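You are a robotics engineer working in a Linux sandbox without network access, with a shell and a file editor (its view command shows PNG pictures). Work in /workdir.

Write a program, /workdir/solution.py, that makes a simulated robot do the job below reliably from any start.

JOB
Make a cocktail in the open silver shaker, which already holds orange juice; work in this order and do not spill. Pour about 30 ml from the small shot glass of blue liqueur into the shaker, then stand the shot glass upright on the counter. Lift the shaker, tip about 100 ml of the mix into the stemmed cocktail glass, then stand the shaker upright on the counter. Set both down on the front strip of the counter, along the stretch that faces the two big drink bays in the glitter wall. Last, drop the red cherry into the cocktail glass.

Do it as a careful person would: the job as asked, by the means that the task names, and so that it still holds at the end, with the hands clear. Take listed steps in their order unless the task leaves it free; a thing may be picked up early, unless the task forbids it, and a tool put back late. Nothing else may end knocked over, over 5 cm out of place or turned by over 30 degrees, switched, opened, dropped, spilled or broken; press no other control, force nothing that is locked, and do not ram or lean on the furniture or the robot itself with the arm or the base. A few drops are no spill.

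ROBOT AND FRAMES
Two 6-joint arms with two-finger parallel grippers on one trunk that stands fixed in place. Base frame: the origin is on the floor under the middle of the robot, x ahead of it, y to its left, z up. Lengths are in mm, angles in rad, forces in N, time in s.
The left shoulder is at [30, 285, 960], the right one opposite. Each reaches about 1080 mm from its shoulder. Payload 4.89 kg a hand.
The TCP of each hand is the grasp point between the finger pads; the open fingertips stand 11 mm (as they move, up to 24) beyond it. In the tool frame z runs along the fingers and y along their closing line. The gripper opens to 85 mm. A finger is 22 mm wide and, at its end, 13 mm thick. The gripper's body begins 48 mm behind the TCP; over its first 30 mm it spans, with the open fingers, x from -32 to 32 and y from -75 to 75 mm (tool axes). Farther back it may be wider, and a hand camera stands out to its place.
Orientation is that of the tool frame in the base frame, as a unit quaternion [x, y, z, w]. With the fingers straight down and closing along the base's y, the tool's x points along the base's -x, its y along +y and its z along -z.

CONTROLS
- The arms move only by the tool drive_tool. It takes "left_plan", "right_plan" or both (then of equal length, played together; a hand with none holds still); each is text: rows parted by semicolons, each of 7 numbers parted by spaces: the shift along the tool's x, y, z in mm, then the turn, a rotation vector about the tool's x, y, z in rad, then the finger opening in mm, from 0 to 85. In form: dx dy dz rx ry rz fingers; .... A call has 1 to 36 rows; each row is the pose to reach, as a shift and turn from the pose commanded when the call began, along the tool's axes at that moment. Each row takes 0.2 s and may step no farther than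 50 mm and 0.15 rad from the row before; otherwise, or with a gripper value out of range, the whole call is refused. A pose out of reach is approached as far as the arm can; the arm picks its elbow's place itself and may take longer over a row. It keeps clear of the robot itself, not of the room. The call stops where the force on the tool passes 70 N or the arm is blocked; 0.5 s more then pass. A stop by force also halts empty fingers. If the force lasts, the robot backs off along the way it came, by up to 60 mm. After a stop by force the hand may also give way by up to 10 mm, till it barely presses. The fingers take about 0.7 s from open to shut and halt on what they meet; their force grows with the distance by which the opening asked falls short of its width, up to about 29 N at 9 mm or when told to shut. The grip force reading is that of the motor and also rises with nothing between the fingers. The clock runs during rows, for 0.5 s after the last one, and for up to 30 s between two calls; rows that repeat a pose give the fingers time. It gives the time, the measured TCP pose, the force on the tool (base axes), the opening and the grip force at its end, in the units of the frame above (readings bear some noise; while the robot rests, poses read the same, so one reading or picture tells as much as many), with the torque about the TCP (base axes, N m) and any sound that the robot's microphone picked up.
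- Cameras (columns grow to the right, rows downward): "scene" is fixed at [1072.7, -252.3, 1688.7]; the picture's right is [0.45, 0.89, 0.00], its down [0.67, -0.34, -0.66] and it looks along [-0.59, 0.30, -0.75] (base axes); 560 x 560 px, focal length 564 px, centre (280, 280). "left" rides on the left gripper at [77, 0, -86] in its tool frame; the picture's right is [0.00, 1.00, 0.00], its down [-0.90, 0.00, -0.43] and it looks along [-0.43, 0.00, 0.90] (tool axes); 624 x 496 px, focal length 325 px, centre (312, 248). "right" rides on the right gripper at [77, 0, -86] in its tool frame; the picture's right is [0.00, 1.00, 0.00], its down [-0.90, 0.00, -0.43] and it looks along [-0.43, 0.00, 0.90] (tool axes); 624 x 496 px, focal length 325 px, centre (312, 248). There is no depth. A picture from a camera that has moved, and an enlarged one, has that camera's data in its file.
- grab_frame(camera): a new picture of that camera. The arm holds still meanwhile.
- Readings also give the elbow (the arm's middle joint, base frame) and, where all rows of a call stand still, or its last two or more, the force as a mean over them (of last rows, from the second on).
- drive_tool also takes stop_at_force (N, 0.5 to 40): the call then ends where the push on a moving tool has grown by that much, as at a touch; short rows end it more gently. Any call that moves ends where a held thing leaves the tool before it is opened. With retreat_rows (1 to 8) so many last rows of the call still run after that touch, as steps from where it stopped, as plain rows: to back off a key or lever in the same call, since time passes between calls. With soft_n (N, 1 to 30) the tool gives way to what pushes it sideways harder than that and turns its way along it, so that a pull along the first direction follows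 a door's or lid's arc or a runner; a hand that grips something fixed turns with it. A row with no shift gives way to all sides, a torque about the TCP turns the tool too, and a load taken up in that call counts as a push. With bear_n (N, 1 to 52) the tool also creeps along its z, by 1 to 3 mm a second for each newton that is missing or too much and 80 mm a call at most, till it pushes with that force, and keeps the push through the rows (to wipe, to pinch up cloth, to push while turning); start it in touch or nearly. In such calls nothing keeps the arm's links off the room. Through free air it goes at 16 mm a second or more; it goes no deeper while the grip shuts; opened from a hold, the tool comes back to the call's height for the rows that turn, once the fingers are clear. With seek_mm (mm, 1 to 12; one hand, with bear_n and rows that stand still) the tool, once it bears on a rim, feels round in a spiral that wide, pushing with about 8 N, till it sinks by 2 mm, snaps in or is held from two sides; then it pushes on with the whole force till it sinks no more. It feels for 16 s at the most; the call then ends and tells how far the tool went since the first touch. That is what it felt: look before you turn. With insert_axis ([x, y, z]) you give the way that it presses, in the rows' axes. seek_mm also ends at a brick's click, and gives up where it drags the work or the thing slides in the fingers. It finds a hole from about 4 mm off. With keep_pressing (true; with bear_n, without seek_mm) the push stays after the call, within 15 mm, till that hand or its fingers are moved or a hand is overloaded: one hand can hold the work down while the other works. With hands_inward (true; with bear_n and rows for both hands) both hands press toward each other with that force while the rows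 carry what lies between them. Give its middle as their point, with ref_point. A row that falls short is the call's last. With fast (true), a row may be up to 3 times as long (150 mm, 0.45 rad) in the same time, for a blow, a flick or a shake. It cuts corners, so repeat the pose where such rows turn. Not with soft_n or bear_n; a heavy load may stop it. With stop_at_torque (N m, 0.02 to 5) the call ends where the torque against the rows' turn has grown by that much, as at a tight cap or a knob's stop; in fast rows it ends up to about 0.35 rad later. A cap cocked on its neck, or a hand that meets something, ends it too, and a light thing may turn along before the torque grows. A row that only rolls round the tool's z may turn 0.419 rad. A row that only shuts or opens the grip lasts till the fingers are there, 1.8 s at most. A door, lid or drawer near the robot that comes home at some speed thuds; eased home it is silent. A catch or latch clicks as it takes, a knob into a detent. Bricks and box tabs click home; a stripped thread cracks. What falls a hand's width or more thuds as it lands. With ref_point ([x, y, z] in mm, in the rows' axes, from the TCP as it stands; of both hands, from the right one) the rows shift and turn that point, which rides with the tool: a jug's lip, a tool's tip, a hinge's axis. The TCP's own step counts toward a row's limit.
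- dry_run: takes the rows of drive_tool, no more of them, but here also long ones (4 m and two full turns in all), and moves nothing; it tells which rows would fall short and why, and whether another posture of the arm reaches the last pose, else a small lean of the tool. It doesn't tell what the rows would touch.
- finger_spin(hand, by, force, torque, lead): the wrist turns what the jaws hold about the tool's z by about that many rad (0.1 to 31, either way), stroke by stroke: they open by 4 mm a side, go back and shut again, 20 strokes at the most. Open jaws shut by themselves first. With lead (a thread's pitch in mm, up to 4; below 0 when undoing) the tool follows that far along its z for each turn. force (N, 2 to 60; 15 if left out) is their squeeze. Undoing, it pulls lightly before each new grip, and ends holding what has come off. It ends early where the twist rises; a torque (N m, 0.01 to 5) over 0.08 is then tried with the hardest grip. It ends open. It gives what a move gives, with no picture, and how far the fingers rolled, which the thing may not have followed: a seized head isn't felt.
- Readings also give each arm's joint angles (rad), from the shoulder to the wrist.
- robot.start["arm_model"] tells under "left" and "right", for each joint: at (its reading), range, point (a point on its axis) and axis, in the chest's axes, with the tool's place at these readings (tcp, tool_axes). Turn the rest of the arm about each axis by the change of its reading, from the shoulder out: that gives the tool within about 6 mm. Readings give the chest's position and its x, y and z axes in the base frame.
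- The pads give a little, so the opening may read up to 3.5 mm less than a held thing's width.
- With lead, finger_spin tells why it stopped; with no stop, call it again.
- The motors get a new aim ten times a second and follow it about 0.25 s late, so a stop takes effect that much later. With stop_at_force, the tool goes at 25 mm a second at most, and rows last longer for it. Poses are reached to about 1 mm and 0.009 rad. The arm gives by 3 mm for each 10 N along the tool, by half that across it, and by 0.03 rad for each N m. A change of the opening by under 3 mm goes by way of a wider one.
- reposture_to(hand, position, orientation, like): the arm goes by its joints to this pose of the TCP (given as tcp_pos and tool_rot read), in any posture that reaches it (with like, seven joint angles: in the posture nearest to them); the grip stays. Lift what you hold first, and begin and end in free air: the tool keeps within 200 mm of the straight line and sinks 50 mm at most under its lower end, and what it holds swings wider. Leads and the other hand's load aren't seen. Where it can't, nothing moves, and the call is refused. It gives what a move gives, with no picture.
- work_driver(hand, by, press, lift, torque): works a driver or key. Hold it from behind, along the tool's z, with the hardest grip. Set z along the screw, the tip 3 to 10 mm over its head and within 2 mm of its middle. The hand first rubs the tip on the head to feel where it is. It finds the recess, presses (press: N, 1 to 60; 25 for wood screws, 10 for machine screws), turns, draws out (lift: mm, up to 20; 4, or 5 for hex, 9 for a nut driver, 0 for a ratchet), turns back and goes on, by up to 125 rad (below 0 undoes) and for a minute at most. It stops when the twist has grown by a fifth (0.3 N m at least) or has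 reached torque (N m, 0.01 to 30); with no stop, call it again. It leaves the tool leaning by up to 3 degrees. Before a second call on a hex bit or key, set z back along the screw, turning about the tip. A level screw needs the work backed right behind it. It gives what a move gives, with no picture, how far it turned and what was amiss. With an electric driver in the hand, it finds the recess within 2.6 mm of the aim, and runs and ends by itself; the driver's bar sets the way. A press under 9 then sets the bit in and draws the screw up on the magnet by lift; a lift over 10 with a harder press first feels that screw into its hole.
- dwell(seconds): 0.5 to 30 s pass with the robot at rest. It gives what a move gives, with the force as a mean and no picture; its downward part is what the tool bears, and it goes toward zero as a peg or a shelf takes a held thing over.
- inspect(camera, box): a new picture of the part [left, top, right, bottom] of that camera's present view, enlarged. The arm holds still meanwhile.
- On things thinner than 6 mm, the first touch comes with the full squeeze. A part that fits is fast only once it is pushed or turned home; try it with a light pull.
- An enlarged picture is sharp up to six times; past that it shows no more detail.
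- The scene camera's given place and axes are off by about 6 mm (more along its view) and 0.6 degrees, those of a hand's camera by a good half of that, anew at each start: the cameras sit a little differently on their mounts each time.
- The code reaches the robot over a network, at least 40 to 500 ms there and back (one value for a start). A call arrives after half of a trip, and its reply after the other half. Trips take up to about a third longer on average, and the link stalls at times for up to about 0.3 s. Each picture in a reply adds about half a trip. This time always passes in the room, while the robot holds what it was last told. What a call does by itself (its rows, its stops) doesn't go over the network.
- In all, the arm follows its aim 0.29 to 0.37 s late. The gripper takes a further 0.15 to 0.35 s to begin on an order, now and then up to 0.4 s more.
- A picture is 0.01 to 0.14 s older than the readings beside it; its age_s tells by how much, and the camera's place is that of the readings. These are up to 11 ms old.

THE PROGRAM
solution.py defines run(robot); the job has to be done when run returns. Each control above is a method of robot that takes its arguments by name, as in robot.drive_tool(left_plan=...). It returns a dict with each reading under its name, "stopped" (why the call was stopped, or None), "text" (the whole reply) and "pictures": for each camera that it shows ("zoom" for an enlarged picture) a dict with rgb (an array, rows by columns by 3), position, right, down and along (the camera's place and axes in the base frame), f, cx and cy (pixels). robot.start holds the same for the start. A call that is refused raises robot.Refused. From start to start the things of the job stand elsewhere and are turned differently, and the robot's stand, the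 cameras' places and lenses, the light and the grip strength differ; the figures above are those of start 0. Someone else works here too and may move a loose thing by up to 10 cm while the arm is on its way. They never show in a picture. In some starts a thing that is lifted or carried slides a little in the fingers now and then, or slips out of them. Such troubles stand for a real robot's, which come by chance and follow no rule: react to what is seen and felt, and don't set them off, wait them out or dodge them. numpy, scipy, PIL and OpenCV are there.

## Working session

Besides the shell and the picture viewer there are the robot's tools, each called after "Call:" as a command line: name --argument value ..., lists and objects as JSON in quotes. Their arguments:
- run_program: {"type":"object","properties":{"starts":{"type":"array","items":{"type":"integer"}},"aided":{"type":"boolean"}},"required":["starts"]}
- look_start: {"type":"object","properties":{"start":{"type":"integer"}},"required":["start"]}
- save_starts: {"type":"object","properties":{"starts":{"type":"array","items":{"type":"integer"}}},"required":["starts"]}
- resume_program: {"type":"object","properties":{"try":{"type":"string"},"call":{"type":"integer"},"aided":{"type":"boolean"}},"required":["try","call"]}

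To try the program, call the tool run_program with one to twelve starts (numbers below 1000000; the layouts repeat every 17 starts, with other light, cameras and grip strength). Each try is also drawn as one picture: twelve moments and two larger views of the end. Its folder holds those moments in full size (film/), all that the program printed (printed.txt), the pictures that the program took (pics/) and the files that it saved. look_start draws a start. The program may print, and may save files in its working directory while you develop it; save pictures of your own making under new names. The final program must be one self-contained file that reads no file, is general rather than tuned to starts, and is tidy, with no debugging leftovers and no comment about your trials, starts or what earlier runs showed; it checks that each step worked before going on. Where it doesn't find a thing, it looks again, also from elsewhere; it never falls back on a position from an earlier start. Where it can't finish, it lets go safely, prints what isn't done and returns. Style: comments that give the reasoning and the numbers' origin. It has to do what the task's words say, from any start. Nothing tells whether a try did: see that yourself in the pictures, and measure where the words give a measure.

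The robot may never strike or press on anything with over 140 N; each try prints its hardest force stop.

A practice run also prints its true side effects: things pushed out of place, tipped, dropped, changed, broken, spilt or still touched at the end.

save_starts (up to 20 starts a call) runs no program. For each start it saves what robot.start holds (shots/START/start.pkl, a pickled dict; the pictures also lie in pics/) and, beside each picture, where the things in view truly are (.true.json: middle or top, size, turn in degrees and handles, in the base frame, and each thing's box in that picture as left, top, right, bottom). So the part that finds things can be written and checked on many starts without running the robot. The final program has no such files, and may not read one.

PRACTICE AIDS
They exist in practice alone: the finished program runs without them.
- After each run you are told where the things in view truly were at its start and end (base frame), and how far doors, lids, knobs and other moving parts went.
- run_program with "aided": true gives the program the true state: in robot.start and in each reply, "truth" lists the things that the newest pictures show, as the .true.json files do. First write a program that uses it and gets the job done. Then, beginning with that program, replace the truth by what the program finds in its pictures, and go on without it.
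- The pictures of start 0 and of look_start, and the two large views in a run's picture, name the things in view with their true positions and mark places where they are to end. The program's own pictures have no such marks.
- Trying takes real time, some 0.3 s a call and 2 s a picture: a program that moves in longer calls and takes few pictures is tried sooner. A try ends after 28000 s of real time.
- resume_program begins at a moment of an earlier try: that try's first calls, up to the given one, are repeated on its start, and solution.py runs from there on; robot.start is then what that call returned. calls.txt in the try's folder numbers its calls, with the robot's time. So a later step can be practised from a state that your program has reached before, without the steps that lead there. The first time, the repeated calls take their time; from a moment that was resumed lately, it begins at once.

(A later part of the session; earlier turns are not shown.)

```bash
    sign = 1 if side == "left" else -1
    x, y = xy[0] - SHOULDER[0], sign * xy[1] - SHOULDER[1]
    return sign * (math.atan2(y, x) + math.asin(WRIST_OFFSET / math.hypot(x, y)))


def camera_pose(target, azimuth, elevation, distance, flipped):
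    """The tool's pose whose camera has the target 14 degrees above its middle, clear of the fingers."""
    lean = (CAMERA_LEAN - rad(14)) * (-1 if flipped else 1)
    rot = tool_rot(azimuth, elevation + lean, flipped)
    ray = math.cos(elevation) * heading(azimuth) - math.sin(elevation) * UP
    return Pose(target - distance * ray - rot @ CAMERA, rot)


class Bar:
    """What is known of the counter, and the plans that fit among the things on it."""

    def __init__(self, edge, bays):
        self.edge, self.bays = edge, bays
        self.low, self.high = np.array([edge - 10, -600.0]), np.array([edge + 500, 700.0])
        self.grid = Grid(self.low, self.high, 2.0)
        self.things = {}  # the job's things that stand on the counter: kind -> xy
        self.others = []  # (kind, xy) of the tumblers and the jigger
        self.flat = []  # (height, distance over the grid to what is flat and that high)
        self.seen = None

    def map_clutter(self, views):
        grid = Grid(self.low, self.high, 1.5)
        self.others = [(kind, xy) for kind in ("tumbler", "jigger")
                       for xy, _ in peaks(rim_scores(views, kind, grid), grid, 0.44, 40, 5)
                       if all(np.linalg.norm(xy - place) > 25 for place in self.things.values())]
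        heights, self.seen = low_clutter(views, self.grid)
        xy = self.grid.points(0)[..., :2]
        heights[xy[..., 0] < self.edge + 25] = 0
        for kind, place in self.things.items():  # these move, and have shapes of their own
            heights[np.linalg.norm(xy - place, axis=2) < (15 if kind == CHERRY else 45)] = 0
        self.flat = [(top, ndimage.distance_transform_edt(heights <= under) * self.grid.step)
                     for under, top in ((0, 6), (6, 16), (16, 30), (30, 45)) if (heights > under).any()]

    def gap_to_things(self, balls, skip=()):
        """The least distance from these balls to anything that stands on the counter."""
        balls = balls[balls[:, 2] - balls[:, 3] < COUNTER + height(SHAKER) + 45]
        if len(balls) == 0:
            return 45.0
        xy, z, r = balls[:, :2], balls[:, 2] - COUNTER, balls[:, 3]
        gap = 45.0
        for kind, place in [t for t in self.things.items() if t[0] not in skip] + self.others:
            side = np.hypot(*(xy - place).T) - radius(kind, z)
            over = z - height(kind)
            apart = np.where((side > 0) & (over > 0), np.hypot(side, over), np.maximum(side, over))
            gap = min(gap, (apart - r).min())
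        index = np.round((xy - self.low) / self.grid.step).astype(int)
        i, j = np.clip(index, 0, (len(self.grid.x) - 1, len(self.grid.y) - 1)).T
        for top, distance in self.flat:
            apart = np.where(distance[i, j] > 0, np.hypot(distance[i, j], np.maximum(z - top, 0)), z - top)
            gap = min(gap, (apart - r).min())
        return float(gap)

    def room(self, setup, poses, skip=(), rival=None):
        """The tightest clearance over some poses, up to 45 mm; BLOCKED if out of reach.

        Things named in skip are meant to be approached. rival is the other arm's balls.
        The fingers and the load may touch the counter; the rest of the arm may not.
        """
        solved = []
        for pose in poses:
            solved.append(solve_arm(setup.side, setup.flipped, pose))
            if solved[-1] is None or joint_room(solved[-1][0]) < 0.08:
                return BLOCKED
        parts = hand_parts(round(setup.opening))
        hand, fingers = np.vstack(parts), len(parts[0]) + len(parts[1])
        gap = 45.0
        for pose, (joints, links) in zip(poses, solved):
            points = pose.p + hand @ pose.R.T
            if setup.load:
                points = np.vstack([load_points(setup.load, pose), points])
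            balls = np.vstack([np.column_stack([points, np.zeros(len(points))]), links[5:]])
            body = balls[len(points) - len(hand) + fingers:]
            gap = min(gap, self.gap_to_things(balls, skip), (body[:, 2] - body[:, 3]).min() - COUNTER,
                      CEILING - (links[:, 2] + links[:, 3]).max(),
                      ball_gap(balls[:len(points):3], links[:10]) - 10,  # hand against its own arm
                      ball_gap(links[11:], links[:3]))
            if rival is not None:
                gap = min(gap, ball_gap(arm_balls(setup, pose), rival) - 25)
            if gap < -20:
                break
        return gap

    def merit(self, setup, poses, skip=(), rival=None, enough=20.0):
        """Clearance up to what is enough, with a little for being far from the joints' ends."""
        gap = self.room(setup, poses, skip, rival)
        if gap < -20:
            return BLOCKED
        ease = min(joint_room(solve_arm(setup.side, setup.flipped, pose)[0]) for pose in poses)
        return min(gap, enough) + 10 * (min(ease, 0.5) - 0.5)

    def route(self, setup, start, goal, skip=(), rival=None):
        """Straight legs from start to goal: direct, or over the things; None if there is none."""
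        ends = min(self.room(setup, [pose], skip, rival) for pose in (start, goal))
        need = min(ends - 2, 20.0) if ends > BLOCKED else 10.0
        choices = [[start, goal]]
        for top in (1010.0, 1070.0, 1130.0, 1200.0):
            a, b = (shifted(pose, max(top - pose.p[2], 0) * UP) for pose in (start, goal))
            choices.append([start, a, b, goal])
        # Far out the arm cannot rise much, so it may have to draw in first.
        choices.append([start, shifted(start, 60 * UP), park_pose(setup.side, setup.flipped), goal])
        for stops in choices[:-1] if setup.load and setup.load.kind != CHERRY else choices:
            legs = []
            for a, b in zip(stops, stops[1:]):
                for other_way in (False, True):
                    leg = move, length, angle = between(a, b, other_way)
                    poses = [move(t) for t in np.linspace(0, 1, int(max(length / 25, angle / 0.12)) + 2)[1:]]
                    if self.room(setup, poses, skip, rival) >= need:
                        legs.append(leg)
                        break
                else:
                    break
            else:
                return [leg for leg in legs if leg[1] > 0.3 or leg[2] > 0.003]
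        return None

    def grasp(self, side, kind, azimuth, pitch, level):
        """The grasp of a thing with the TCP, or for the cherry the tips, at a level over the counter."""
        xy, flipped = self.things[kind], kind == SHAKER
        rot = tool_rot(azimuth, pitch, flipped)
        p = at(xy, level)
        if kind == CHERRY:  # its middle 7 mm up the pads, which end 2.5 mm over the counter
            p = p - (fingertip(19) - 7 + 9 * math.cos(pitch)) * rot[:, 2]
        load = Load(kind, rot.T @ (at(xy, 0) - p), rot.T @ turn(azimuth * UP))
        # The last look is from close by: along the fingers, or for the shaker from over its rim.
        look = p - 70 * heading(azimuth) + (185 - level) * UP if flipped else p - 85 * rot[:, 2]
        return Grasp(Setup(side, flipped, 48.0 if kind == CHERRY else OPEN, None), load,
                     Pose(p, rot), Pose(look, rot))

    @staticmethod
    def way_in(grasp):
        """The poses from the last look to the grasp: the fingers arrive along their own axis."""
        if grasp.load.kind != SHAKER:
            return [grasp.look, grasp.pose]
        before = grasp.look.p.copy()
        before[2] = grasp.pose.p[2]
        return [grasp.look, Pose(before, grasp.pose.R), grasp.pose]

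    def grasp_merit(self, grasp, rival):
        stops = self.way_in(grasp)[::-1]
        poses = [shifted(a, t * (b.p - a.p)) for a, b in zip(stops, stops[1:]) for t in (0, 0.33, 0.67)]
        poses += [grasp.look, shifted(grasp.pose, 40 * UP), shifted(grasp.pose, 110 * UP)]
        return self.merit(grasp.setup, poses, (grasp.load.kind,), rival)

    def pour_poses(self, load, pour, tilts):
        """The tool's poses at these tilts of a pour into the vessel that is next in line."""
        way, poses = heading(pour.azimuth + pour.side), []
        for tilt in tilts:
            degrees = math.degrees(tilt)
            if load.kind == SHOT:
                # A thin stream clings to the wall and leaves from the foot, and drops fly
                # 20 mm ahead. So both lip and foot are kept over the 81 mm mouth, the foot
                # 4 mm above it.
                ahead = np.interp(degrees, (0, 15, 25, 40, 47, 55), (14, 6, 8, 16, 17, 14))
                over = 4 + height(SHOT) * math.cos(tilt) - 6.2 * math.sin(tilt)
                lip = at(self.things[SHAKER], height(SHAKER) + over)
            else:
                # The stream lands 12 mm ahead of the lip; the foot swings back before the lip sinks.
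                ahead = np.interp(degrees, (0, 30, 55, 70), (-45, -30, -14, -10))
                over = np.interp(degrees, (0, 30, 55, 70, 80), (185, 110, 42, 25, 20))
                lip = at(self.things[GLASS], height(GLASS) + over)
            poses.append(pour_pose(load, pour.azimuth, pour.side, lip + ahead * way + pour.raised * UP, tilt))
        return poses

    def best_pour(self, setup, rival, near=None):
        """(merit, Pour) for the vessel in the hand; near is the azimuth that the hand has now."""
        kind = setup.load.kind
        reach = bearing(setup.side, self.things[SHAKER if kind == SHOT else GLASS])
        if kind == SHOT:
            # Out between the fingers. Tipping a little aside leans the hand, for more reach.
            choices = [(Pour(reach + rad(a), rad(s), 0.0), 0.15 * abs(s))
                       for s in (0, 20, -20, 35, -35) for a in range(-165, 180, 15)]
            tilts, enough = np.linspace(0, SHOT_TILT_MOST, 6), 12.0
        else:
            # A roll of the wrist, so that the lower finger bears the weight.
            choices = [(Pour(reach + rad(a), rad(s), up), 0.3 * up + 0.03 * abs(a))
                       for up in (0.0, 10.0, 20.0) for s in (90, -90) for a in range(-50, 51, 10)]
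            tilts, enough = np.radians((0, 15, 30, 42, 55, 62, 70, 78, 85)), 12.0
        best = (BLOCKED, None)
        for pour, cost in choices:
            if near is not None:
                cost += abs(wrap(pour.azimuth - near))
            if enough - cost <= best[0]:
                continue
            poses = self.pour_poses(setup.load, pour, tilts)
            if kind == SHOT:  # the glass is meant to come within 4 mm, the hand is not
                poses.append(shifted(poses[0], 60 * UP))
            merit = self.merit(setup._replace(load=None) if kind == SHOT else setup, poses, (), rival, enough)
            best = max(best, (merit - cost, pour), key=lambda b: b[0])
        return best

    def best_drop(self, setup, rival):
        """(merit, pose) with the cherry just over the drink, 117 mm up, in the middle of the glass."""
        best, xy = (BLOCKED, None), self.things[GLASS]
        for pitch in (90, 75, 60):
            for a in (0, 30, -30):
                rot = tool_rot(bearing(setup.side, xy) + rad(a), rad(pitch), False)
                middle = setup.load.offset + 9.5 * setup.load.rot[:, 2]
                pose = Pose(at(xy, 138) - rot @ middle, rot)
                merit = self.merit(setup, [pose, shifted(pose, 70 * UP)], (GLASS,), rival)
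                best = max(best, (merit - 0.2 * (90 - pitch) - 0.02 * abs(a), pose), key=lambda b: b[0])
        return best

    def best_grasp(self, kind, rivals):
        """The grasp that leaves most room, of those from which the thing can also be used."""
        # The shaker is best held at its middle, where it is 72 mm wide; higher only to
        # pass over a neighbour. The shot glass is held steeply, so no finger is under its lip.
        styles = {SHOT: [(60, 33, 0), (52, 33, 3), (72, 33, 4)],
                  SHAKER: [(0, 80, 0), (6, 95, 3), (8, 112, 6)],
                  CHERRY: [(90, 9.5, 0), (78, 9.5, 3), (66, 9.5, 6)]}[kind]
        swings = range(-60, 61, 10) if kind == SHAKER else range(-150, 151, 15)
        best = (-12.0, None)
        for side in ("right", "left") if kind == CHERRY else ("left", "right"):
            reach = bearing(side, self.things[kind])
            for pitch, level, cost in styles:
                if 20 - cost <= best[0] + 1:
                    continue
                grasps = [self.grasp(side, kind, reach + rad(a), rad(pitch), level) for a in swings]
                merit, grasp = max(((self.grasp_merit(g, rivals[side]) - 0.02 * abs(a), g)
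                                    for g, a in zip(grasps, swings)), key=lambda b: b[0])
                if merit - cost <= best[0] + 1:
                    continue
                held = grasp.setup._replace(load=grasp.load, opening=2 * radius(kind, level))
                place = self.things.pop(kind)
                use = (self.best_drop(held, rivals[side])[0] - 20 if kind == CHERRY
                       else self.best_pour(held, rivals[side])[0] - 12)
                self.things[kind] = place
                best = max(best, (merit - cost + use, grasp), key=lambda b: b[0])
        return best[1]

    def on_strip(self, xy, margin=0.0):
        """Whether xy is on the front strip before the bays, which begins 30 mm in from the edge."""
        return (self.edge + 65 + margin <= xy[0] <= self.edge + 350 - margin
                and self.bays[0] + 60 + margin <= xy[1] <= self.bays[1] - 60 - margin)

    def best_stand(self, setup, near, azimuth, rival):
        """The pose in which to stand the held vessel on a free spot of the strip."""
        kind, spots = setup.load.kind, []
        for x in self.edge + np.arange(100.0, 261.0, 20.0):
            for y in np.arange(-400.0, 601.0, 25.0):
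                xy = np.array([x, y])
                i, j = np.round((xy - self.low) / self.grid.step).astype(int)
                if not (self.on_strip(xy, 30) and self.seen[i, j]):
                    continue
                free = self.gap_to_things(np.column_stack([at(xy, 0) + skin(kind), np.zeros(len(skin(kind)))]))
                # Leave the hands room at what is still to be used.
                later = [k for k in (SHAKER, GLASS, CHERRY) if k in self.things]
                crowd = sum(max(0, 230 - np.linalg.norm(xy - self.things[k])) for k in later)
                if free > 25:
                    spots.append((0.1 * crowd + 0.02 * np.linalg.norm(xy - near) - 0.3 * free, xy))
        best = (BLOCKED, None)
        for cost, xy in sorted(spots, key=lambda s: s[0]):
            if 20 - cost <= best[0] + 1:
                break
            reach = bearing(setup.side, xy)
            for a in [azimuth] + [reach + rad(s) for s in (0, 35, -35, 70, -70, 110, -110)]:
                pose = holding_at(setup.load, at(xy, 0), turn(a * UP))
                merit = min(self.merit(setup, [pose, shifted(pose, 120 * UP)], (), rival),
                            self.merit(setup._replace(load=None, opening=OPEN),
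                                       [pose, shifted(pose, -75 * pose.R[:, 2])], (), rival))
                if merit > 5:
                    best = max(best, (merit - cost - abs(wrap(a - azimuth)), pose), key=lambda b: b[0])
        return best[1]

    def best_watch(self, setup, rival):
        """A pose for the free hand from which it sees into the cocktail glass past the other arm."""
        xy = self.things[GLASS]
        target, reach = at(xy, height(GLASS)), bearing(setup.side, xy)
        rim = [target + 50 * heading(a) for a in np.arange(8) * math.pi / 4]
        best = (BLOCKED, None)
        for distance in (300, 370, 450):
            for a in range(-75, 76, 15):
                pose = camera_pose(target, reach + rad(a), rad(32), distance, setup.flipped)
                merit = self.merit(setup, [pose], (), rival, 30.0)
                if merit < 5:
                    continue
                lens = pose.p + pose.R @ CAMERA
                rays = [np.column_stack([np.linspace(lens, point, 20)[1:], np.zeros(19)]) for point in rim]
                hidden = sum(ball_gap(ray, rival) < -8 for ray in rays)
                best = max(best, (merit - 5 * hidden - 0.03 * distance - 0.02 * abs(a), pose), key=lambda b: b[0])
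        return best[1]


E
sed -i 's/^import math$/import functools\nimport math/' dev/p1_head.py
cat > dev/p4_job.py <<'E'
# ------------------------------------------------------------------- the arms

class Upset(Exception):
    """Something went otherwise than planned; the step can be taken up again."""


def eased(leg, step, swing):
    """The rows of a leg, starting and ending at rest, at most step mm and swing rad apart."""
    move, length, angle = leg
    count = max(2, math.ceil(1.5 * max(length / step, angle / swing)))
    return [move(t * t * (3 - 2 * t)) for t in np.arange(1, count + 1) / count]


class Arm:
    """One arm: where it is told to be, what it holds, and what its camera sees."""

    def __init__(self, job, side):
        self.job, self.side = job, side
        self.asked, self.load, self.mount = OPEN, None, np.zeros(3)
        self.aim = self.measured

    def read(self, name):
        return self.job.readings[f"{self.side}_{name}"]

    @property
    def measured(self):
        return Pose(np.array(self.read("tcp_pos")), Rotation.from_quat(self.read("tool_rot")).as_matrix())

    @property
    def setup(self):
        return Setup(self.side, self.read("joint angles")[5] < 0, self.read("gripper_width"), self.load)

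    @property
    def other(self):
        return self.job.arms["right" if self.side == "left" else "left"]

    @property
    def balls(self):
        return arm_balls(self.setup, self.aim)

    @property
    def azimuth(self):
        """Where the fingers point, seen from above, as the held thing's own x axis tells."""
        x = self.aim.R @ self.load.rot[:, 0]
        return math.atan2(x[1], x[0])

    def rows(self, poses):
        p, rot = self.aim
        return ";".join(" ".join(f"{v:.5f}" for v in (
            *(rot.T @ (pose.p - p)), *Rotation.from_matrix(rot.T @ pose.R).as_rotvec(), self.asked))
            for pose in poses)

    def arrive(self, goal):
        """Note where a call ended; True if that is at its goal.

        Rows count from the pose last commanded, which is not reported. The goal and
        the reading differ by about 1 mm at random, so the two are blended.
        """
        move, length, angle = between(goal, self.measured)
        there = length < 5 and angle < 0.035
        self.aim = move(0.3) if there else self.measured
        return there

    def follow(self, poses, **options):
        """Drive through rows; returns why it stopped, if a stop was asked for."""
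        for k in range(0, len(poses), 36):
            rows = poses[k:k + 36]
            reply = self.job.call("drive_tool", **{f"{self.side}_plan": self.rows(rows)}, **options)
            there = self.arrive(rows[-1])
            if reply["stopped"]:
                self.aim = self.measured
            self.check_load()
            if reply["stopped"] and options:
                return reply["stopped"]
            if reply["stopped"] or not there:
                raise Upset(f"the {self.side} arm fell short: {reply['stopped']}")
        return None

    def check_load(self):
        """The fingers press on toward the opening asked, and get there once they are empty."""
        if self.load and self.read("gripper_width") < self.asked + 1.5:
            kind, foot = self.load.kind, self.aim.p + self.aim.R @ self.load.offset
            self.load, self.job.bar.things[kind] = None, foot[:2]
            raise Upset(f"the {kind} slipped out")

    def travel(self, legs, step=None):
        """Drive along legs, ending each call at rest.

        With a vessel the peak is 130 mm/s; starting and stopping then tips the
        liquid by under 6 degrees, and the full shot glass has 16 to spare.
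        """
        gentle = self.load is not None and self.load.kind != CHERRY
        step, swing = step or (26 if gentle else 45), 0.11 if gentle else 0.14
        call = []
        for move, length, angle in legs:
            pieces = math.ceil(len(eased((move, length, angle), step, swing)) / 35)
            for k in range(pieces):
                rows = eased((lambda t: move((k + t) / pieces), length / pieces, angle / pieces), step, swing)
                if len(call) + len(rows) > 36:
                    self.follow(call)
                    call = []
                call += rows
        self.follow(call)

    def straight(self, *stops, step=None):
        self.travel([between(a, b) for a, b in zip((self.aim, *stops), stops)], step)

    def go(self, goal, skip=()):
        """Move to a pose round whatever is in the way, sending the other arm off if it is."""
        legs = self.job.bar.route(self.setup, self.aim, goal, skip, self.other.balls)
        if legs is None and not self.other.load and not self.other.parked:
            self.other.park()
            legs = self.job.bar.route(self.setup, self.aim, goal, skip, self.other.balls)
        if legs is None:
            raise Upset(f"no free way for the {self.side} arm")
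        self.travel(legs)

    @property
    def parked(self):
        return np.linalg.norm(self.aim.p - park_pose(self.side, self.setup.flipped).p) < 20

    def park(self):
        if not self.parked:
            goal = park_pose(self.side, self.setup.flipped)
            legs = self.job.bar.route(self.setup, self.aim, goal, (), self.other.balls)
            if legs is None:
                raise Upset(f"no free way back for the {self.side} arm")
            self.travel(legs)

    def posture(self, flipped):
        """Turn the wrist over, at the parking place: the tool swings up to 200 mm wide."""
        if self.setup.flipped == flipped:
            return
        self.park()
        goal = park_pose(self.side, flipped)
        joints = np.insert(solve_arm(self.side, flipped, goal)[0], 2, 0.0)
        self.job.call("reposture_to", hand=self.side, position=goal.p.tolist(),
                      orientation=Rotation.from_matrix(goal.R).as_quat().tolist(), like=joints.tolist())
        if not self.arrive(goal) or self.setup.flipped != flipped:
            raise Upset(f"the {self.side} wrist did not turn over")

    def fingers(self, opening):
        self.asked = opening
        self.follow([self.aim] * 5)

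    def view_of(self, picture):
        """A picture just taken by this hand, with the mount's error taken out and the hand masked."""
        p, rot = self.measured
        view = View(picture, rot @ self.mount)
        for part in hand_parts(round(self.read("gripper_width")))[:9]:
            middle = part.mean(axis=0)
            view.hide(p + (part + 1.5 * np.sign(part - middle)) @ rot.T)
        return view

    def look(self, past_load=True):
        view = self.view_of(self.job.call("grab_frame", camera=self.side)["pictures"][self.side])
        if self.load and past_load:
            view.hide(load_points(self.load, self.measured))
        return view

    def look_closely(self, point, half):
        """An enlarged picture reaching half mm to each side of a point."""
        p, rot = self.measured
        x, y, z = rot.T @ (point - p) - CAMERA
        sine, cosine = math.sin(CAMERA_LEAN), math.cos(CAMERA_LEAN)
        lens = self.job.robot.start["pictures"][self.side]
        scale = lens["f"] / (cosine * z - sine * x)
        u, v, k = lens["cx"] + scale * y, lens["cy"] - scale * (cosine * x + sine * z), scale * half
        rows, columns = lens["rgb"].shape[:2]
        box = np.clip([u - k, v - 0.8 * k, u + k, v + 0.8 * k], 0, [columns, rows, columns, rows])
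        reply = self.job.call("inspect", camera=self.side, box=[int(b) for b in box])
        return self.view_of(reply["pictures"]["zoom"])


# -------------------------------------------------------------------- the job

# Places from which both hands look over the counter: (x, y, z, pitch) left and right.
# From the last the right camera looks level, at the wall. The second tour is
# for what the first did not show.
TOURS = [[((590, 380, 1230, 75), (590, -340, 1230, 75)),
          ((750, 170, 1190, 80), (750, -150, 1190, 80)),
          ((590, 170, 1230, 75), (620, -170, 1230, 28))],
         [((520, 200, 1260, 82), (520, -120, 1260, 82)),
          ((740, 480, 1200, 75), (740, -420, 1200, 75)),
          ((660, 300, 1230, 70), (600, -20, 1200, 32))]]


class Job:
    def __init__(self, robot):
        self.robot, self.readings = robot, dict(robot.start)
        self.arms = {side: Arm(self, side) for side in ("left", "right")}
        self.bar = None
        self.shot_had = None  # ml in the shot glass before pouring
        self.poured = {SHOT: 0.0, SHAKER: 0.0}
        self.enough = set()  # the vessels that have been poured from as asked

    def call(self, name, **arguments):
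        reply = getattr(self.robot, name)(**arguments)
        self.readings.update(reply)
        return reply

    def holder(self, kind):
        return next((arm for arm in self.arms.values() if arm.load and arm.load.kind == kind), None)

    # ---- finding things

    def move_both(self, goals):
        legs = [between(arm.aim, goal) for arm, goal in zip(self.arms.values(), goals)]
        pace = max(leg[1] for leg in legs), max(leg[2] for leg in legs)
        plans = {f"{side}_plan": arm.rows(eased((leg[0], *pace), 45, 0.14))
                 for (side, arm), leg in zip(self.arms.items(), legs)}
        self.call("drive_tool", **plans)
        for arm, goal in zip(self.arms.values(), goals):
            arm.arrive(goal)

    def survey(self):
        """Look the counter over with both hands, calibrate their cameras and map what is there."""
        arms = list(self.arms.values())
        shots = {arm: [(arm.view_of(self.robot.start["pictures"][arm.side]), arm.measured)] for arm in arms}
        edge = bays = None
        for tour in TOURS:
            for stop in tour:
                self.move_both([Pose(np.array(s[:3], float), tool_rot(0, rad(s[3]), False)) for s in stop])
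                for arm in arms:
                    shots[arm].append((arm.look(), arm.measured))
            wall = shots[self.arms["right"]].pop()[0]
            for arm in arms:
                error = mount_error([view for view, _ in shots[arm][::-1]], *shots[arm][-1][1])
                arm.mount = arm.mount + error
                for view, pose in shots[arm]:
                    view.position += pose.R @ error
            views = [view for arm in arms for view, _ in shots[arm]]
            edge, bays = front_edge(views) or edge, bays or bay_stretch(wall)
            if edge is None or bays is None:
                continue
            self.bar = Bar(edge, bays)
            for kind in (SHOT, SHAKER, GLASS, CHERRY):
                xy = find(views, kind, self.bar.low, self.bar.high, 1.5)
                if xy is not None:
                    self.bar.things[kind] = xy
            if len(self.bar.things) == 4:
                break
        if self.bar is None:
            raise GiveUp("the counter's edge or the drink bays were not found")
        self.bar.map_clutter(views)
        self.move_both([park_pose(arm.side, False) for arm in arms])

    def spot(self, view, kind):
        """Bring a thing's place up to date from one near picture; how far it was off, or None."""
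        was = self.bar.things[kind]
        xy = find([view], kind, was - 130, was + 130, 1.0)  # things get moved by up to 100 mm
        if xy is None:
            return None
        self.bar.things[kind] = xy
        return float(np.linalg.norm(xy - was))

    def search(self, kind):
        """Look for a thing from above with a free hand: round its last place, then all along."""
        bar = self.bar
        middle = (bar.low + bar.high) / 2
        was = bar.things.get(kind, middle)
        rounds = [[was + d for d in ((0, 0), (-40, 90), (-40, -90))],
                  [np.array([x, y]) for y in (350, 50, -300) for x in (bar.edge + 100, bar.edge + 280)]]
        for places in rounds:
            views = []
            for xy in places:
                free = sorted((arm for arm in self.arms.values() if not arm.load),
                              key=lambda arm: (arm.side == "left") != (xy[1] > 0))
                for arm, elevation in [(a, e) for a in free for e in (65, 52, 40)]:
                    pose = camera_pose(at(xy, 60), bearing(arm.side, xy), rad(elevation), 400, arm.setup.flipped)
                    if bar.room(arm.setup, [pose], (), arm.other.balls) > 20:
                        arm.go(pose)
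                        views.append(arm.look())
                        break
            xy = find(views, kind, bar.low, bar.high, 1.5) if views else None
            if xy is not None:
                bar.things[kind] = xy
                return
        raise GiveUp(f"the {kind} is not to be seen standing on the counter")

    # ---- taking and setting down

    def rivals(self):
        """For each arm, the other one as it stands when parked."""
        return {side: arm_balls(arm.other.setup, park_pose(arm.other.side, arm.other.setup.flipped))
                for side, arm in self.arms.items()}

    def take(self, kind):
        """Grasp a thing and lift it off the counter; returns the arm."""
        if self.holder(kind):
            return self.holder(kind)
        for needed in (kind, SHAKER if kind == SHOT else GLASS):
            if needed not in self.bar.things:
                self.search(needed)
        for _ in range(5):
            grasp = self.bar.best_grasp(kind, self.rivals())
            if grasp is None:
                raise GiveUp(f"no hand can get at the {kind}")
            arm = self.arms[grasp.setup.side]
            arm.other.park()
            arm.asked = grasp.setup.opening
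            arm.posture(grasp.setup.flipped)
            arm.go(grasp.look)
            was = self.bar.things[kind]
            off = self.spot(arm.look(), kind)
            if off is None:
                self.search(kind)
            elif off < 8:
                break
        else:
            raise Upset(f"the {kind} does not stay put")
        shift = np.append(self.bar.things[kind] - was, 0)
        arm.straight(*[shifted(pose, shift) for pose in self.bar.way_in(grasp)[1:]], step=22)
        # 29 N for the vessels; for the cherry 6 mm short of its width, some 18 N.
        arm.fingers(14.0 if kind == CHERRY else 0.0)
        width = 2 * radius(kind, (arm.aim.p[2] - COUNTER) + (12 if kind == SHOT else 0))
        if not width - 4.5 < arm.read("gripper_width") < width + 3.5:
            arm.fingers(grasp.setup.opening)
            arm.straight(*self.bar.way_in(grasp)[-2::-1])
            raise Upset(f"the fingers did not shut on the {kind}")
        arm.load = grasp.load
        del self.bar.things[kind]
        arm.straight(shifted(arm.aim, 40 * UP), step=14)
        return arm

    def stand(self, arm):
        """Stand the held vessel on the strip, let go and draw back."""
        kind = arm.load.kind
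        pose = self.bar.best_stand(arm.setup, arm.aim.p[:2], arm.azimuth, self.rivals()[arm.side])
        if pose is None:
            raise GiveUp(f"there is no free spot for the {kind}")
        arm.go(shifted(pose, 40 * UP))
        arm.straight(shifted(pose, 16 * UP), step=14)
        # The last of the way is felt, in case the vessel has slid in the fingers.
        if not arm.follow([shifted(pose, z * UP) for z in np.arange(13, -9, -3)], stop_at_force=2.5):
            raise Upset(f"the {kind} did not meet the counter")
        self.bar.things[kind] = (arm.aim.p + arm.aim.R @ arm.load.offset)[:2]
        arm.load = None
        arm.fingers(OPEN)
        back = shifted(arm.aim, -75 * arm.aim.R[:, 2])
        arm.straight(back, *([shifted(back, 105 * UP)] if kind == SHAKER else []), step=25)

    def see_standing(self, kind, arm):
        """Whether a vessel stands upright on the strip: its rim is level and at its height."""
        if arm is None or self.spot(arm.look(), kind) is None:
            self.search(kind)
        return self.bar.on_strip(self.bar.things[kind])

    def serve(self, kind, pour):
        """Pour from a vessel, unless that is done, and stand it on the strip."""
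        if kind not in self.enough:
            pour(self.take(kind))
            self.enough.add(kind)
        arm = self.holder(kind)
        if arm:
            self.stand(arm)
        if not self.see_standing(kind, arm):
            self.take(kind)
            raise Upset(f"the {kind} is not on the strip")

    # ---- pouring

    def plan_pour(self, arm):
        merit, pour = self.bar.best_pour(arm.setup, self.rivals()[arm.side], arm.azimuth)
        if merit < -15:
            raise GiveUp(f"there is no room to pour from the {arm.load.kind}")
        return pour

    def tip(self, arm, pour, start, end, rate, hold=0):
        """Tilt at rate rad a second, easing off at the end, then stay for hold rows."""
        count = max(2, math.ceil(1.25 * abs(end - start) / (0.2 * rate)))
        share = np.interp(np.arange(1, count + 1) / count, (0, 0.1, 0.75, 0.9, 1), (0, 0.06, 0.86, 0.975, 1))
        tilts = list(start + share * (end - start)) + [end] * hold
        arm.follow(self.bar.pour_poses(arm.load, pour, tilts))

    def shot_ml(self, arm):
        p, rot = arm.measured
        level = shot_level(arm.look(past_load=False), p + rot @ arm.load.offset, rot @ arm.load.rot)
        if level is None:
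            raise Upset("no liqueur is to be seen in the shot glass")
        return upright_ml(HOLLOW[SHOT], level)

    def over_shaker(self, arm):
        """Carry the shot glass to 60 mm over the shaker, from where the camera sees the whole rim."""
        pour = None
        for _ in range(5):
            pour = pour or self.plan_pour(arm)
            arm.go(shifted(self.bar.pour_poses(arm.load, pour, [0.0])[0], 60 * UP))
            off = self.spot(arm.look(), SHAKER)
            if off is None:
                self.search(SHAKER)
                arm.other.park()
            elif off < 8:
                return pour
            pour = None
        raise Upset("the shaker does not stay put")

    def pour_shot(self, arm):
        """Tilt until just the rest stays in the glass, and check by the level that is left."""
        has = self.shot_ml(arm)
        self.shot_had = self.shot_had or has
        tilt = tilt_keeping(SHOT, self.shot_had - SHOT_ML)
        for _ in range(3):
            self.poured[SHOT] = self.shot_had - has
            if self.poured[SHOT] > SHOT_ML - 4:
                return
            pour = self.over_shaker(arm)
            upright = self.bar.pour_poses(arm.load, pour, [0.0])[0]
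            arm.straight(upright, step=16)
            self.tip(arm, pour, 0.0, tilt, rad(14), hold=8)
            self.tip(arm, pour, tilt, 0.0, rad(25), hold=5)  # the last drops fall from its foot
            arm.straight(shifted(upright, 40 * UP), step=16)
            has = self.shot_ml(arm)
            short = SHOT_ML - (self.shot_had - has)
            tilt = min(tilt_keeping(SHOT, kept_ml(SHOT, tilt) - short), SHOT_TILT_MOST)
        self.poured[SHOT] = self.shot_had - has

    def watch_glass(self, watcher):
        """Look at the cocktail glass: how far it was off its place (None if unseen), and the ml in it."""
        view = watcher.look_closely(at(self.bar.things[GLASS], height(GLASS) - 10), 130)
        off = self.spot(view, GLASS)
        level = None if off is None else bowl_level(view, self.bar.things[GLASS])
        return off, 0.0 if level is None else upright_ml(BOWL, level)

    def over_glass(self, arm):
        """Set the other hand to watch the cocktail glass, and bring the shaker's lip over that."""
        watcher = arm.other
        for _ in range(5):
            pour = self.plan_pour(arm)
            poses = self.bar.pour_poses(arm.load, pour, np.radians((0, 30, 55, 70, 85)))
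            post = self.bar.best_watch(watcher.setup, np.vstack([arm_balls(arm.setup, p) for p in poses + [arm.aim]]))
            if post is None:
                raise GiveUp("there is no place from which to watch the cocktail glass")
            watcher.go(post)
            off = self.watch_glass(watcher)[0]
            if off is None:
                self.search(GLASS)
            elif off < 12:
                arm.go(self.bar.pour_poses(arm.load, pour, [0.0])[0])
                self.tip(arm, pour, 0.0, TILT_CLEAR, rad(22))
                was = self.bar.things[GLASS]
                off, self.poured[SHAKER] = self.watch_glass(watcher)
                if off is not None and off < 8:
                    return pour
                now, self.bar.things[GLASS] = self.bar.things[GLASS], was
                self.tip(arm, pour, TILT_CLEAR, 0.0, rad(22))
                self.bar.things[GLASS] = now
        raise Upset("the cocktail glass does not stay put")

    def pour_drink(self, arm):
        """Tilt in steps, each worth at most what is still missing, reading the level after each."""
        pour, tilt, watcher = self.over_glass(arm), TILT_CLEAR, arm.other
        for _ in range(10):
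            missing = DRINK_ML - self.poured[SHAKER]
            if missing < 4 or tilt >= SHAKER_TILT_MOST:
                break
            # Until the drink shows, the lip may still be dry or just wetted: go on by 70 ml.
            # From then on the shaker gives what its shape says; stop a little short at first.
            portion = 70 if self.poured[SHAKER] == 0 else missing if missing < 25 else 0.9 * missing
            aim = min(tilt_keeping(SHAKER, kept_ml(SHAKER, tilt) - portion), SHAKER_TILT_MOST)
            self.tip(arm, pour, tilt, aim, rad(9 if aim < rad(68) else 3.5), hold=4 if aim < rad(68) else 10)
            tilt, was = aim, self.bar.things[GLASS]
            off, ml = self.watch_glass(watcher)
            now, self.bar.things[GLASS] = self.bar.things[GLASS], was
            if off is None or off > 12:
                self.tip(arm, pour, tilt, 0.0, rad(22))
                self.bar.things[GLASS] = now
                raise Upset("the cocktail glass is not where it was")
            self.poured[SHAKER] = ml
        self.tip(arm, pour, tilt, TILT_CLEAR, rad(18), hold=4)
        self.tip(arm, pour, TILT_CLEAR, 0.0, rad(22))
        self.poured[SHAKER] = self.watch_glass(watcher)[1] or self.poured[SHAKER]

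    # ---- the cherry

    def garnish(self):
        arm = self.take(CHERRY)
        for _ in range(5):
            merit, drop = self.bar.best_drop(arm.setup, self.rivals()[arm.side])
            if merit < -15:
                raise GiveUp("the cocktail glass is out of reach")
            # From back along the fingers the camera sees the rim beyond the tips.
            was = self.bar.things[GLASS]
            arm.go(shifted(drop, 70 * UP))
            off = self.spot(arm.look(), GLASS)
            if off is None:
                self.search(GLASS)
                arm.other.park()
            elif off < 8:
                break
        else:
            raise Upset("the cocktail glass does not stay put")
        drop = shifted(drop, np.append(self.bar.things[GLASS] - was, 0))
        arm.straight(drop, step=16)
        arm.load = None
        arm.fingers(36.0)
        arm.straight(shifted(drop, 90 * UP), step=25)
        arm.look()

    # ---- the whole

    def attempt(self, step):
        """Do a step, taking it up again after a slip, a missed grasp or a stop."""
        for _ in range(5):
            try:
                return step()
            except (Upset, self.robot.Refused) as upset:
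                print(f"Trying again: {upset}.")
        raise GiveUp("it went wrong five times")

    def wind_up(self):
        """Put down what is held, and take the hands away."""
        for arm in self.arms.values():
            try:
                if arm.load and arm.load.kind != CHERRY:
                    self.stand(arm)
                arm.park()
            except (GiveUp, Upset, self.robot.Refused) as trouble:
                print(f"The {arm.side} hand could not be cleared: {trouble}.")


def run(robot):
    job = Job(robot)
    steps = [("looking over the counter", job.survey),
             ("pouring the liqueur and standing the shot glass", lambda: job.serve(SHOT, job.pour_shot)),
             ("pouring the drink and standing the shaker", lambda: job.serve(SHAKER, job.pour_drink)),
             ("dropping in the cherry", job.garnish)]
    for k, (_, step) in enumerate(steps):
        try:
            job.attempt(step)
        except GiveUp as reason:
            print(f"Not done, because {reason}: " + "; ".join(name for name, _ in steps[k:]) + ".")
            break
    if job.bar:
        job.wind_up()
    print(f"Poured {job.poured[SHOT]:.0f} ml of liqueur and {job.poured[SHAKER]:.0f} ml of the mix.")
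E
cat > dev/tail.py <<'E'


# ---- development log (not part of the final program)
import pickle, time, sys
_LOG, _N = open("log.txt", "w"), [0]
def _log(*a): print(*a, file=_LOG, flush=True)
def _r(x, n=1): return np.round(np.asarray(x, float), n).tolist()
_call = Job.call
_NAMES = {SHOT: "shot glass", SHAKER: "cocktail shaker", GLASS: "cocktail glass", CHERRY: "cocktail cherry"}
_TRUTH = {}
def _logged(self, name, **kw):
    reply = _call(self, name, **kw); _N[0] += 1
    f, who = sys._getframe(1), []
    while f and f.f_code.co_name != "attempt": who.append(f.f_code.co_name); f = f.f_back
    who = [w for w in who if w[0] not in "<_"][::-1]
    side = kw.get("camera") or kw.get("hand") or ("left" if "left_plan" in kw else "right")
    extra = ""
    if "pictures" in reply and reply["pictures"]:
        for t in reply.get("truth") or []:
            for k, n in _NAMES.items():
                if t["name"] == n:
                    if k in _TRUTH and not self.holder(k) and np.linalg.norm(np.subtract(t["centre"], _TRUTH[k]["centre"])) > 2.5 and not _TRUTH[k].get("held"):
                        extra += f" MOVED {k} {_TRUTH[k]['centre']}->{t['centre']}"
                    _TRUTH[k] = dict(t, held=bool(self.holder(k)))
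                    a = self.holder(k)
                    if a:
                        p, R = a.measured
                        c = p + R @ (a.load.offset + a.load.rot[:, 2] * height(k) / 2)
                        ax = (R @ a.load.rot)
                        extra += f" HELD {k} err {_r(ax.T @ (t['centre'] - c))} tilt {t['tilt']} vs {math.degrees(math.acos(min(1, ax[2, 2]))):.0f}"
        pic = list(reply["pictures"].values())[0]
        pickle.dump(dict(pic=pic, side=side, who=who, truth=reply.get("truth"), read={k: v for k, v in self.readings.items() if k not in ("pictures", "arm_model", "truth")},
                         mounts={s: a.mount for s, a in self.arms.items()}, loads={s: a.load and tuple(a.load) for s, a in self.arms.items()},
                         things=dict(self.bar.things) if self.bar else None), open(f"v{_N[0]:03d}.pkl", "wb"))
    a = self.arms.get(side)
    _log(_N[0], reply["clock"], f"[{time.time() - _T0:.0f}]", name[:5], side[0], "/".join(who[1:] if who[:1] == ["serve"] else who), a and _r(a.measured.p, 0), a and a.read("gripper_width"), reply["stopped"] or "", reply.get("sound") or "", extra,
         *[l for l in reply["text"].split("\n") if "heard" in l or "sound" in l or "thud" in l])
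    return reply
Job.call = _logged
def _trace(cls, name, show):
    old = getattr(cls, name)
    def new(self, *a, **k):
        t = time.process_time(); out = old(self, *a, **k); _log("   #", name, show(self, out, *a), f"cpu {time.process_time() - t:.1f}"); return out
    setattr(cls, name, new)
_trace(Job, "spot", lambda s, o, v, k: (k, o and round(o, 1), _r(s.bar.things[k]), "err", _r(s.bar.things[k] - _TRUTH[k]["centre"][:2]) if k in _TRUTH else None))
_trace(Job, "shot_ml", lambda s, o, a: round(o, 1))
_trace(Job, "watch_glass", lambda s, o, a: round(o[1], 1))
_trace(Job, "plan_pour", lambda s, o, a: (_r(np.degrees(o[:2]), 0), o[2]))
_trace(Job, "survey", lambda s, o: (s.bar.edge, _r(s.bar.bays), {k: _r(v) for k, v in s.bar.things.items()}, [(k, _r(v, 0)) for k, v in s.bar.others], [_r(a.mount) for a in s.arms.values()]))
_trace(Job, "tip", lambda s, o, a, p, x, y, *r: _r(np.degrees([x, y])))
_trace(Bar, "best_grasp", lambda s, o, k, r: o and (k, o.setup.side, _r(o.pose.p, 0), _r(o.pose.R[:, 2], 2), round(s.grasp_merit(o, r[o.setup.side]), 1)))
_T0 = time.time()
E
cat > dev/build.sh <<'E'
cd /workdir; cat dev/p1_head.py dev/p2_see.py dev/p3_plan.py dev/p4_job.py > dev/clean.py
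if [ "$1" = final ]; then cp dev/clean.py solution.py; else cat dev/clean.py dev/tail.py > solution.py; fi
E
sh dev/build.sh; python3 - <<'E'
import glob,pickle
exec(open('/workdir/dev/clean.py').read())
for d in sorted(glob.glob('/workdir/runs/007*')):
    print(bay_stretch(View(pickle.load(open(d+'/l2.pkl','rb')))),bay_stretch(View(pickle.load(open(d+'/l1.pkl','rb')))))
E
```

```text
(np.float64(-395.0), np.float64(1015.0)) (np.float64(-175.0), np.float64(1235.0))
(np.float64(-375.0), np.float64(1035.0)) (np.float64(-185.0), np.float64(1225.0))
(np.float64(-375.0), np.float64(1035.0)) (np.float64(-85.0), np.float64(1325.0))
(np.float64(-375.0), np.float64(1035.0)) (np.float64(-1285.0), np.float64(125.0))
(np.float64(-395.0), np.float64(1015.0)) (np.float64(-195.0), np.float64(1215.0))
(np.float64(-325.0), np.float64(1085.0)) (np.float64(-885.0), np.float64(525.0))
```

```bash
cd /workdir && ls -la . dev runs && cat dev/build.sh && cat dev/p1_head.py
```

```text
.:
total 104
drwxr-xr-x  7 agent agent  4096 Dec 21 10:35 .
drwxr-xr-x 22 root  root   4096 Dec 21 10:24 ..
drwxr-xr-x  2 agent agent  4096 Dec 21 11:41 dev
drwxr-xr-x  2 agent agent  4096 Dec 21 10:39 pics
drwxr-xr-x 13 agent agent  4096 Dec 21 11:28 runs
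drwxr-xr-x 19 agent agent  4096 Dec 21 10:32 shots
-rw-r--r--  1 agent agent 70916 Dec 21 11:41 solution.py
drwxr-xr-x  3 agent agent  4096 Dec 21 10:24 start0
-rw-r--r--  1 agent agent  1023 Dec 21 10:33 tab.py

dev:
total 176
drwxr-xr-x 2 agent agent  4096 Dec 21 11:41 .
drwxr-xr-x 7 agent agent  4096 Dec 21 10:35 ..
-rw-r--r-- 1 agent agent  4786 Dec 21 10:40 base.py
-rw-r--r-- 1 agent agent   197 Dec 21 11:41 build.sh
-rw-r--r-- 1 agent agent 67378 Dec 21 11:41 clean.py
-rw-r--r-- 1 agent agent   420 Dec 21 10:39 mont.py
-rw-r--r-- 1 agent agent  3256 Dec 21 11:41 p1_head.py
-rw-r--r-- 1 agent agent 15231 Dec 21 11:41 p2_see.py
-rw-r--r-- 1 agent agent 24393 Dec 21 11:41 p3_plan.py
-rw-r--r-- 1 agent agent 24498 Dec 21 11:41 p4_job.py
-rw-r--r-- 1 agent agent  1138 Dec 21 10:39 rect.py
-rw-r--r-- 1 agent agent   711 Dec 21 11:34 t_bay.py
-rw-r--r-- 1 agent agent  2080 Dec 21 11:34 t_see.py
-rw-r--r-- 1 agent agent  3538 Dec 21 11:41 tail.py

runs:
total 52
drwxr-xr-x 13 agent agent 4096 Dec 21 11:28 .
drwxr-xr-x  7 agent agent 4096 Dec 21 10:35 ..
drwxr-xr-x  3 agent agent 4096 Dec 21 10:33 002_start1
drwxr-xr-x  4 agent agent 4096 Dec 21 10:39 003_start0
drwxr-xr-x  4 agent agent 4096 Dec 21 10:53 004_start0
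drwxr-xr-x  4 agent agent 4096 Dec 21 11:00 005_start0
drwxr-xr-x  4 agent agent 4096 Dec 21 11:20 006_start0
drwxr-xr-x  4 agent agent 4096 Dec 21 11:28 007_start1
drwxr-xr-x  4 agent agent 4096 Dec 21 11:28 007_start15
drwxr-xr-x  4 agent agent 4096 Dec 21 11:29 007_start19
drwxr-xr-x  4 agent agent 4096 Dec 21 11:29 007_start27
drwxr-xr-x  4 agent agent 4096 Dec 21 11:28 007_start3
drwxr-xr-x  4 agent agent 4096 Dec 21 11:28 007_start4
cd /workdir; cat dev/p1_head.py dev/p2_see.py dev/p3_plan.py dev/p4_job.py > dev/clean.py
if [ "$1" = final ]; then cp dev/clean.py solution.py; else cat dev/clean.py dev/tail.py > solution.py; fi
"""Mix a cocktail: shot glass -> shaker -> stemmed glass, then the cherry.

Units are mm, rad, ml and N in the robot's base frame. The file has four parts:
seeing (rims, colours, liquid levels), the robot's geometry, planning against
what was seen, and the job itself with a check after every step.
"""
import functools
import math
from collections import namedtuple

import cv2
import numpy as np
from scipy import ndimage, optimize
from scipy.spatial.transform import Rotation

UP = np.array([0.0, 0.0, 1.0])
rad = math.radians

COUNTER = 820.0  # height of the bar's top over the floor

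# Outer shape of the things, as radius over height; the last pair is the rim.
# Measured in rectified side views of each thing.
Shape = namedtuple("Shape", "z r")
SHAPES = {
    "shot glass": Shape((0, 60), (18.5, 24.7)),
    "shaker": Shape((0, 165), (31.5, 41.2)),
    "cocktail glass": Shape((0, 80, 120, 140), (36, 36, 51, 51)),  # hull round foot and stem
    "cherry": Shape((0, 19), (10, 10)),
    "tumbler": Shape((0, 92), (36, 39.5)),
    "jigger": Shape((0, 88), (21, 22)),
}
SHOT, SHAKER, GLASS, CHERRY = "shot glass", "shaker", "cocktail glass", "cherry"
# Radius of the line that a rim draws in a picture: the middle of a glass wall,
# the very edge of a metal one.
RIM_LINE = {SHOT: 23.7, SHAKER: 40.8, GLASS: 50.2, "tumbler": 38.5, "jigger": 21.3}
# The hollow of the two vessels that are poured from: the wall is 2 mm thick
# on the shot glass, over a 12 mm base, and under 1 mm on the shaker.
HOLLOW = {SHOT: Shape((12, 60), (17.2, 22.8)), SHAKER: Shape((2, 165), (30.7, 40.4))}
# The hollow of the cocktail glass: its outline less a wall of 2 mm.
BOWL = Shape((83, 86, 96, 106, 116, 122, 128, 140), (0, 12, 26, 37, 44.3, 47.2, 49, 49))

SHOT_ML, DRINK_ML = 30.0, 100.0


class GiveUp(Exception):
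    """A step cannot be done, or was seen to have failed for good."""


def height(kind):
    return SHAPES[kind].z[-1]


def radius(kind, z):
    return np.interp(z, *SHAPES[kind])


def at(xy, z):
    """The point z above the counter at xy."""
    return np.array([xy[0], xy[1], COUNTER + z])


def turn(vector):
    return Rotation.from_rotvec(vector).as_matrix()


def heading(angle):
    return np.array([math.cos(angle), math.sin(angle), 0.0])


def wrap(angle, middle=0.0):
    return (angle - middle + math.pi) % (2 * math.pi) - math.pi + middle


def upright_ml(hollow, level):
    """What an upright vessel holds when filled to this height."""
    z = np.linspace(hollow.z[0], max(level, hollow.z[0]), 200)
    return float(np.mean(math.pi * np.interp(z, *hollow) ** 2) * (z[-1] - z[0])) / 1000


def kept_ml(kind, tilt):
    """What stays in a vessel tilted this far: all below the level of its lip."""
    hollow = HOLLOW[kind]
    z = np.linspace(hollow.z[0], hollow.z[-1], 300)
    r = np.interp(z, *hollow)
    chord = np.clip((hollow.r[-1] - (z[-1] - z) / math.tan(tilt)) / r, -1, 1)
    area = r * r * (np.arccos(chord) - chord * np.sqrt(1 - chord * chord))
    return float(np.mean(area) * (z[-1] - z[0])) / 1000


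def tilt_keeping(kind, ml):
    """The tilt at which just this much stays in the vessel."""
    tilts = np.radians(np.arange(86.0, 1.0, -0.5))
    return float(np.interp(ml, [kept_ml(kind, t) for t in tilts], tilts))
```

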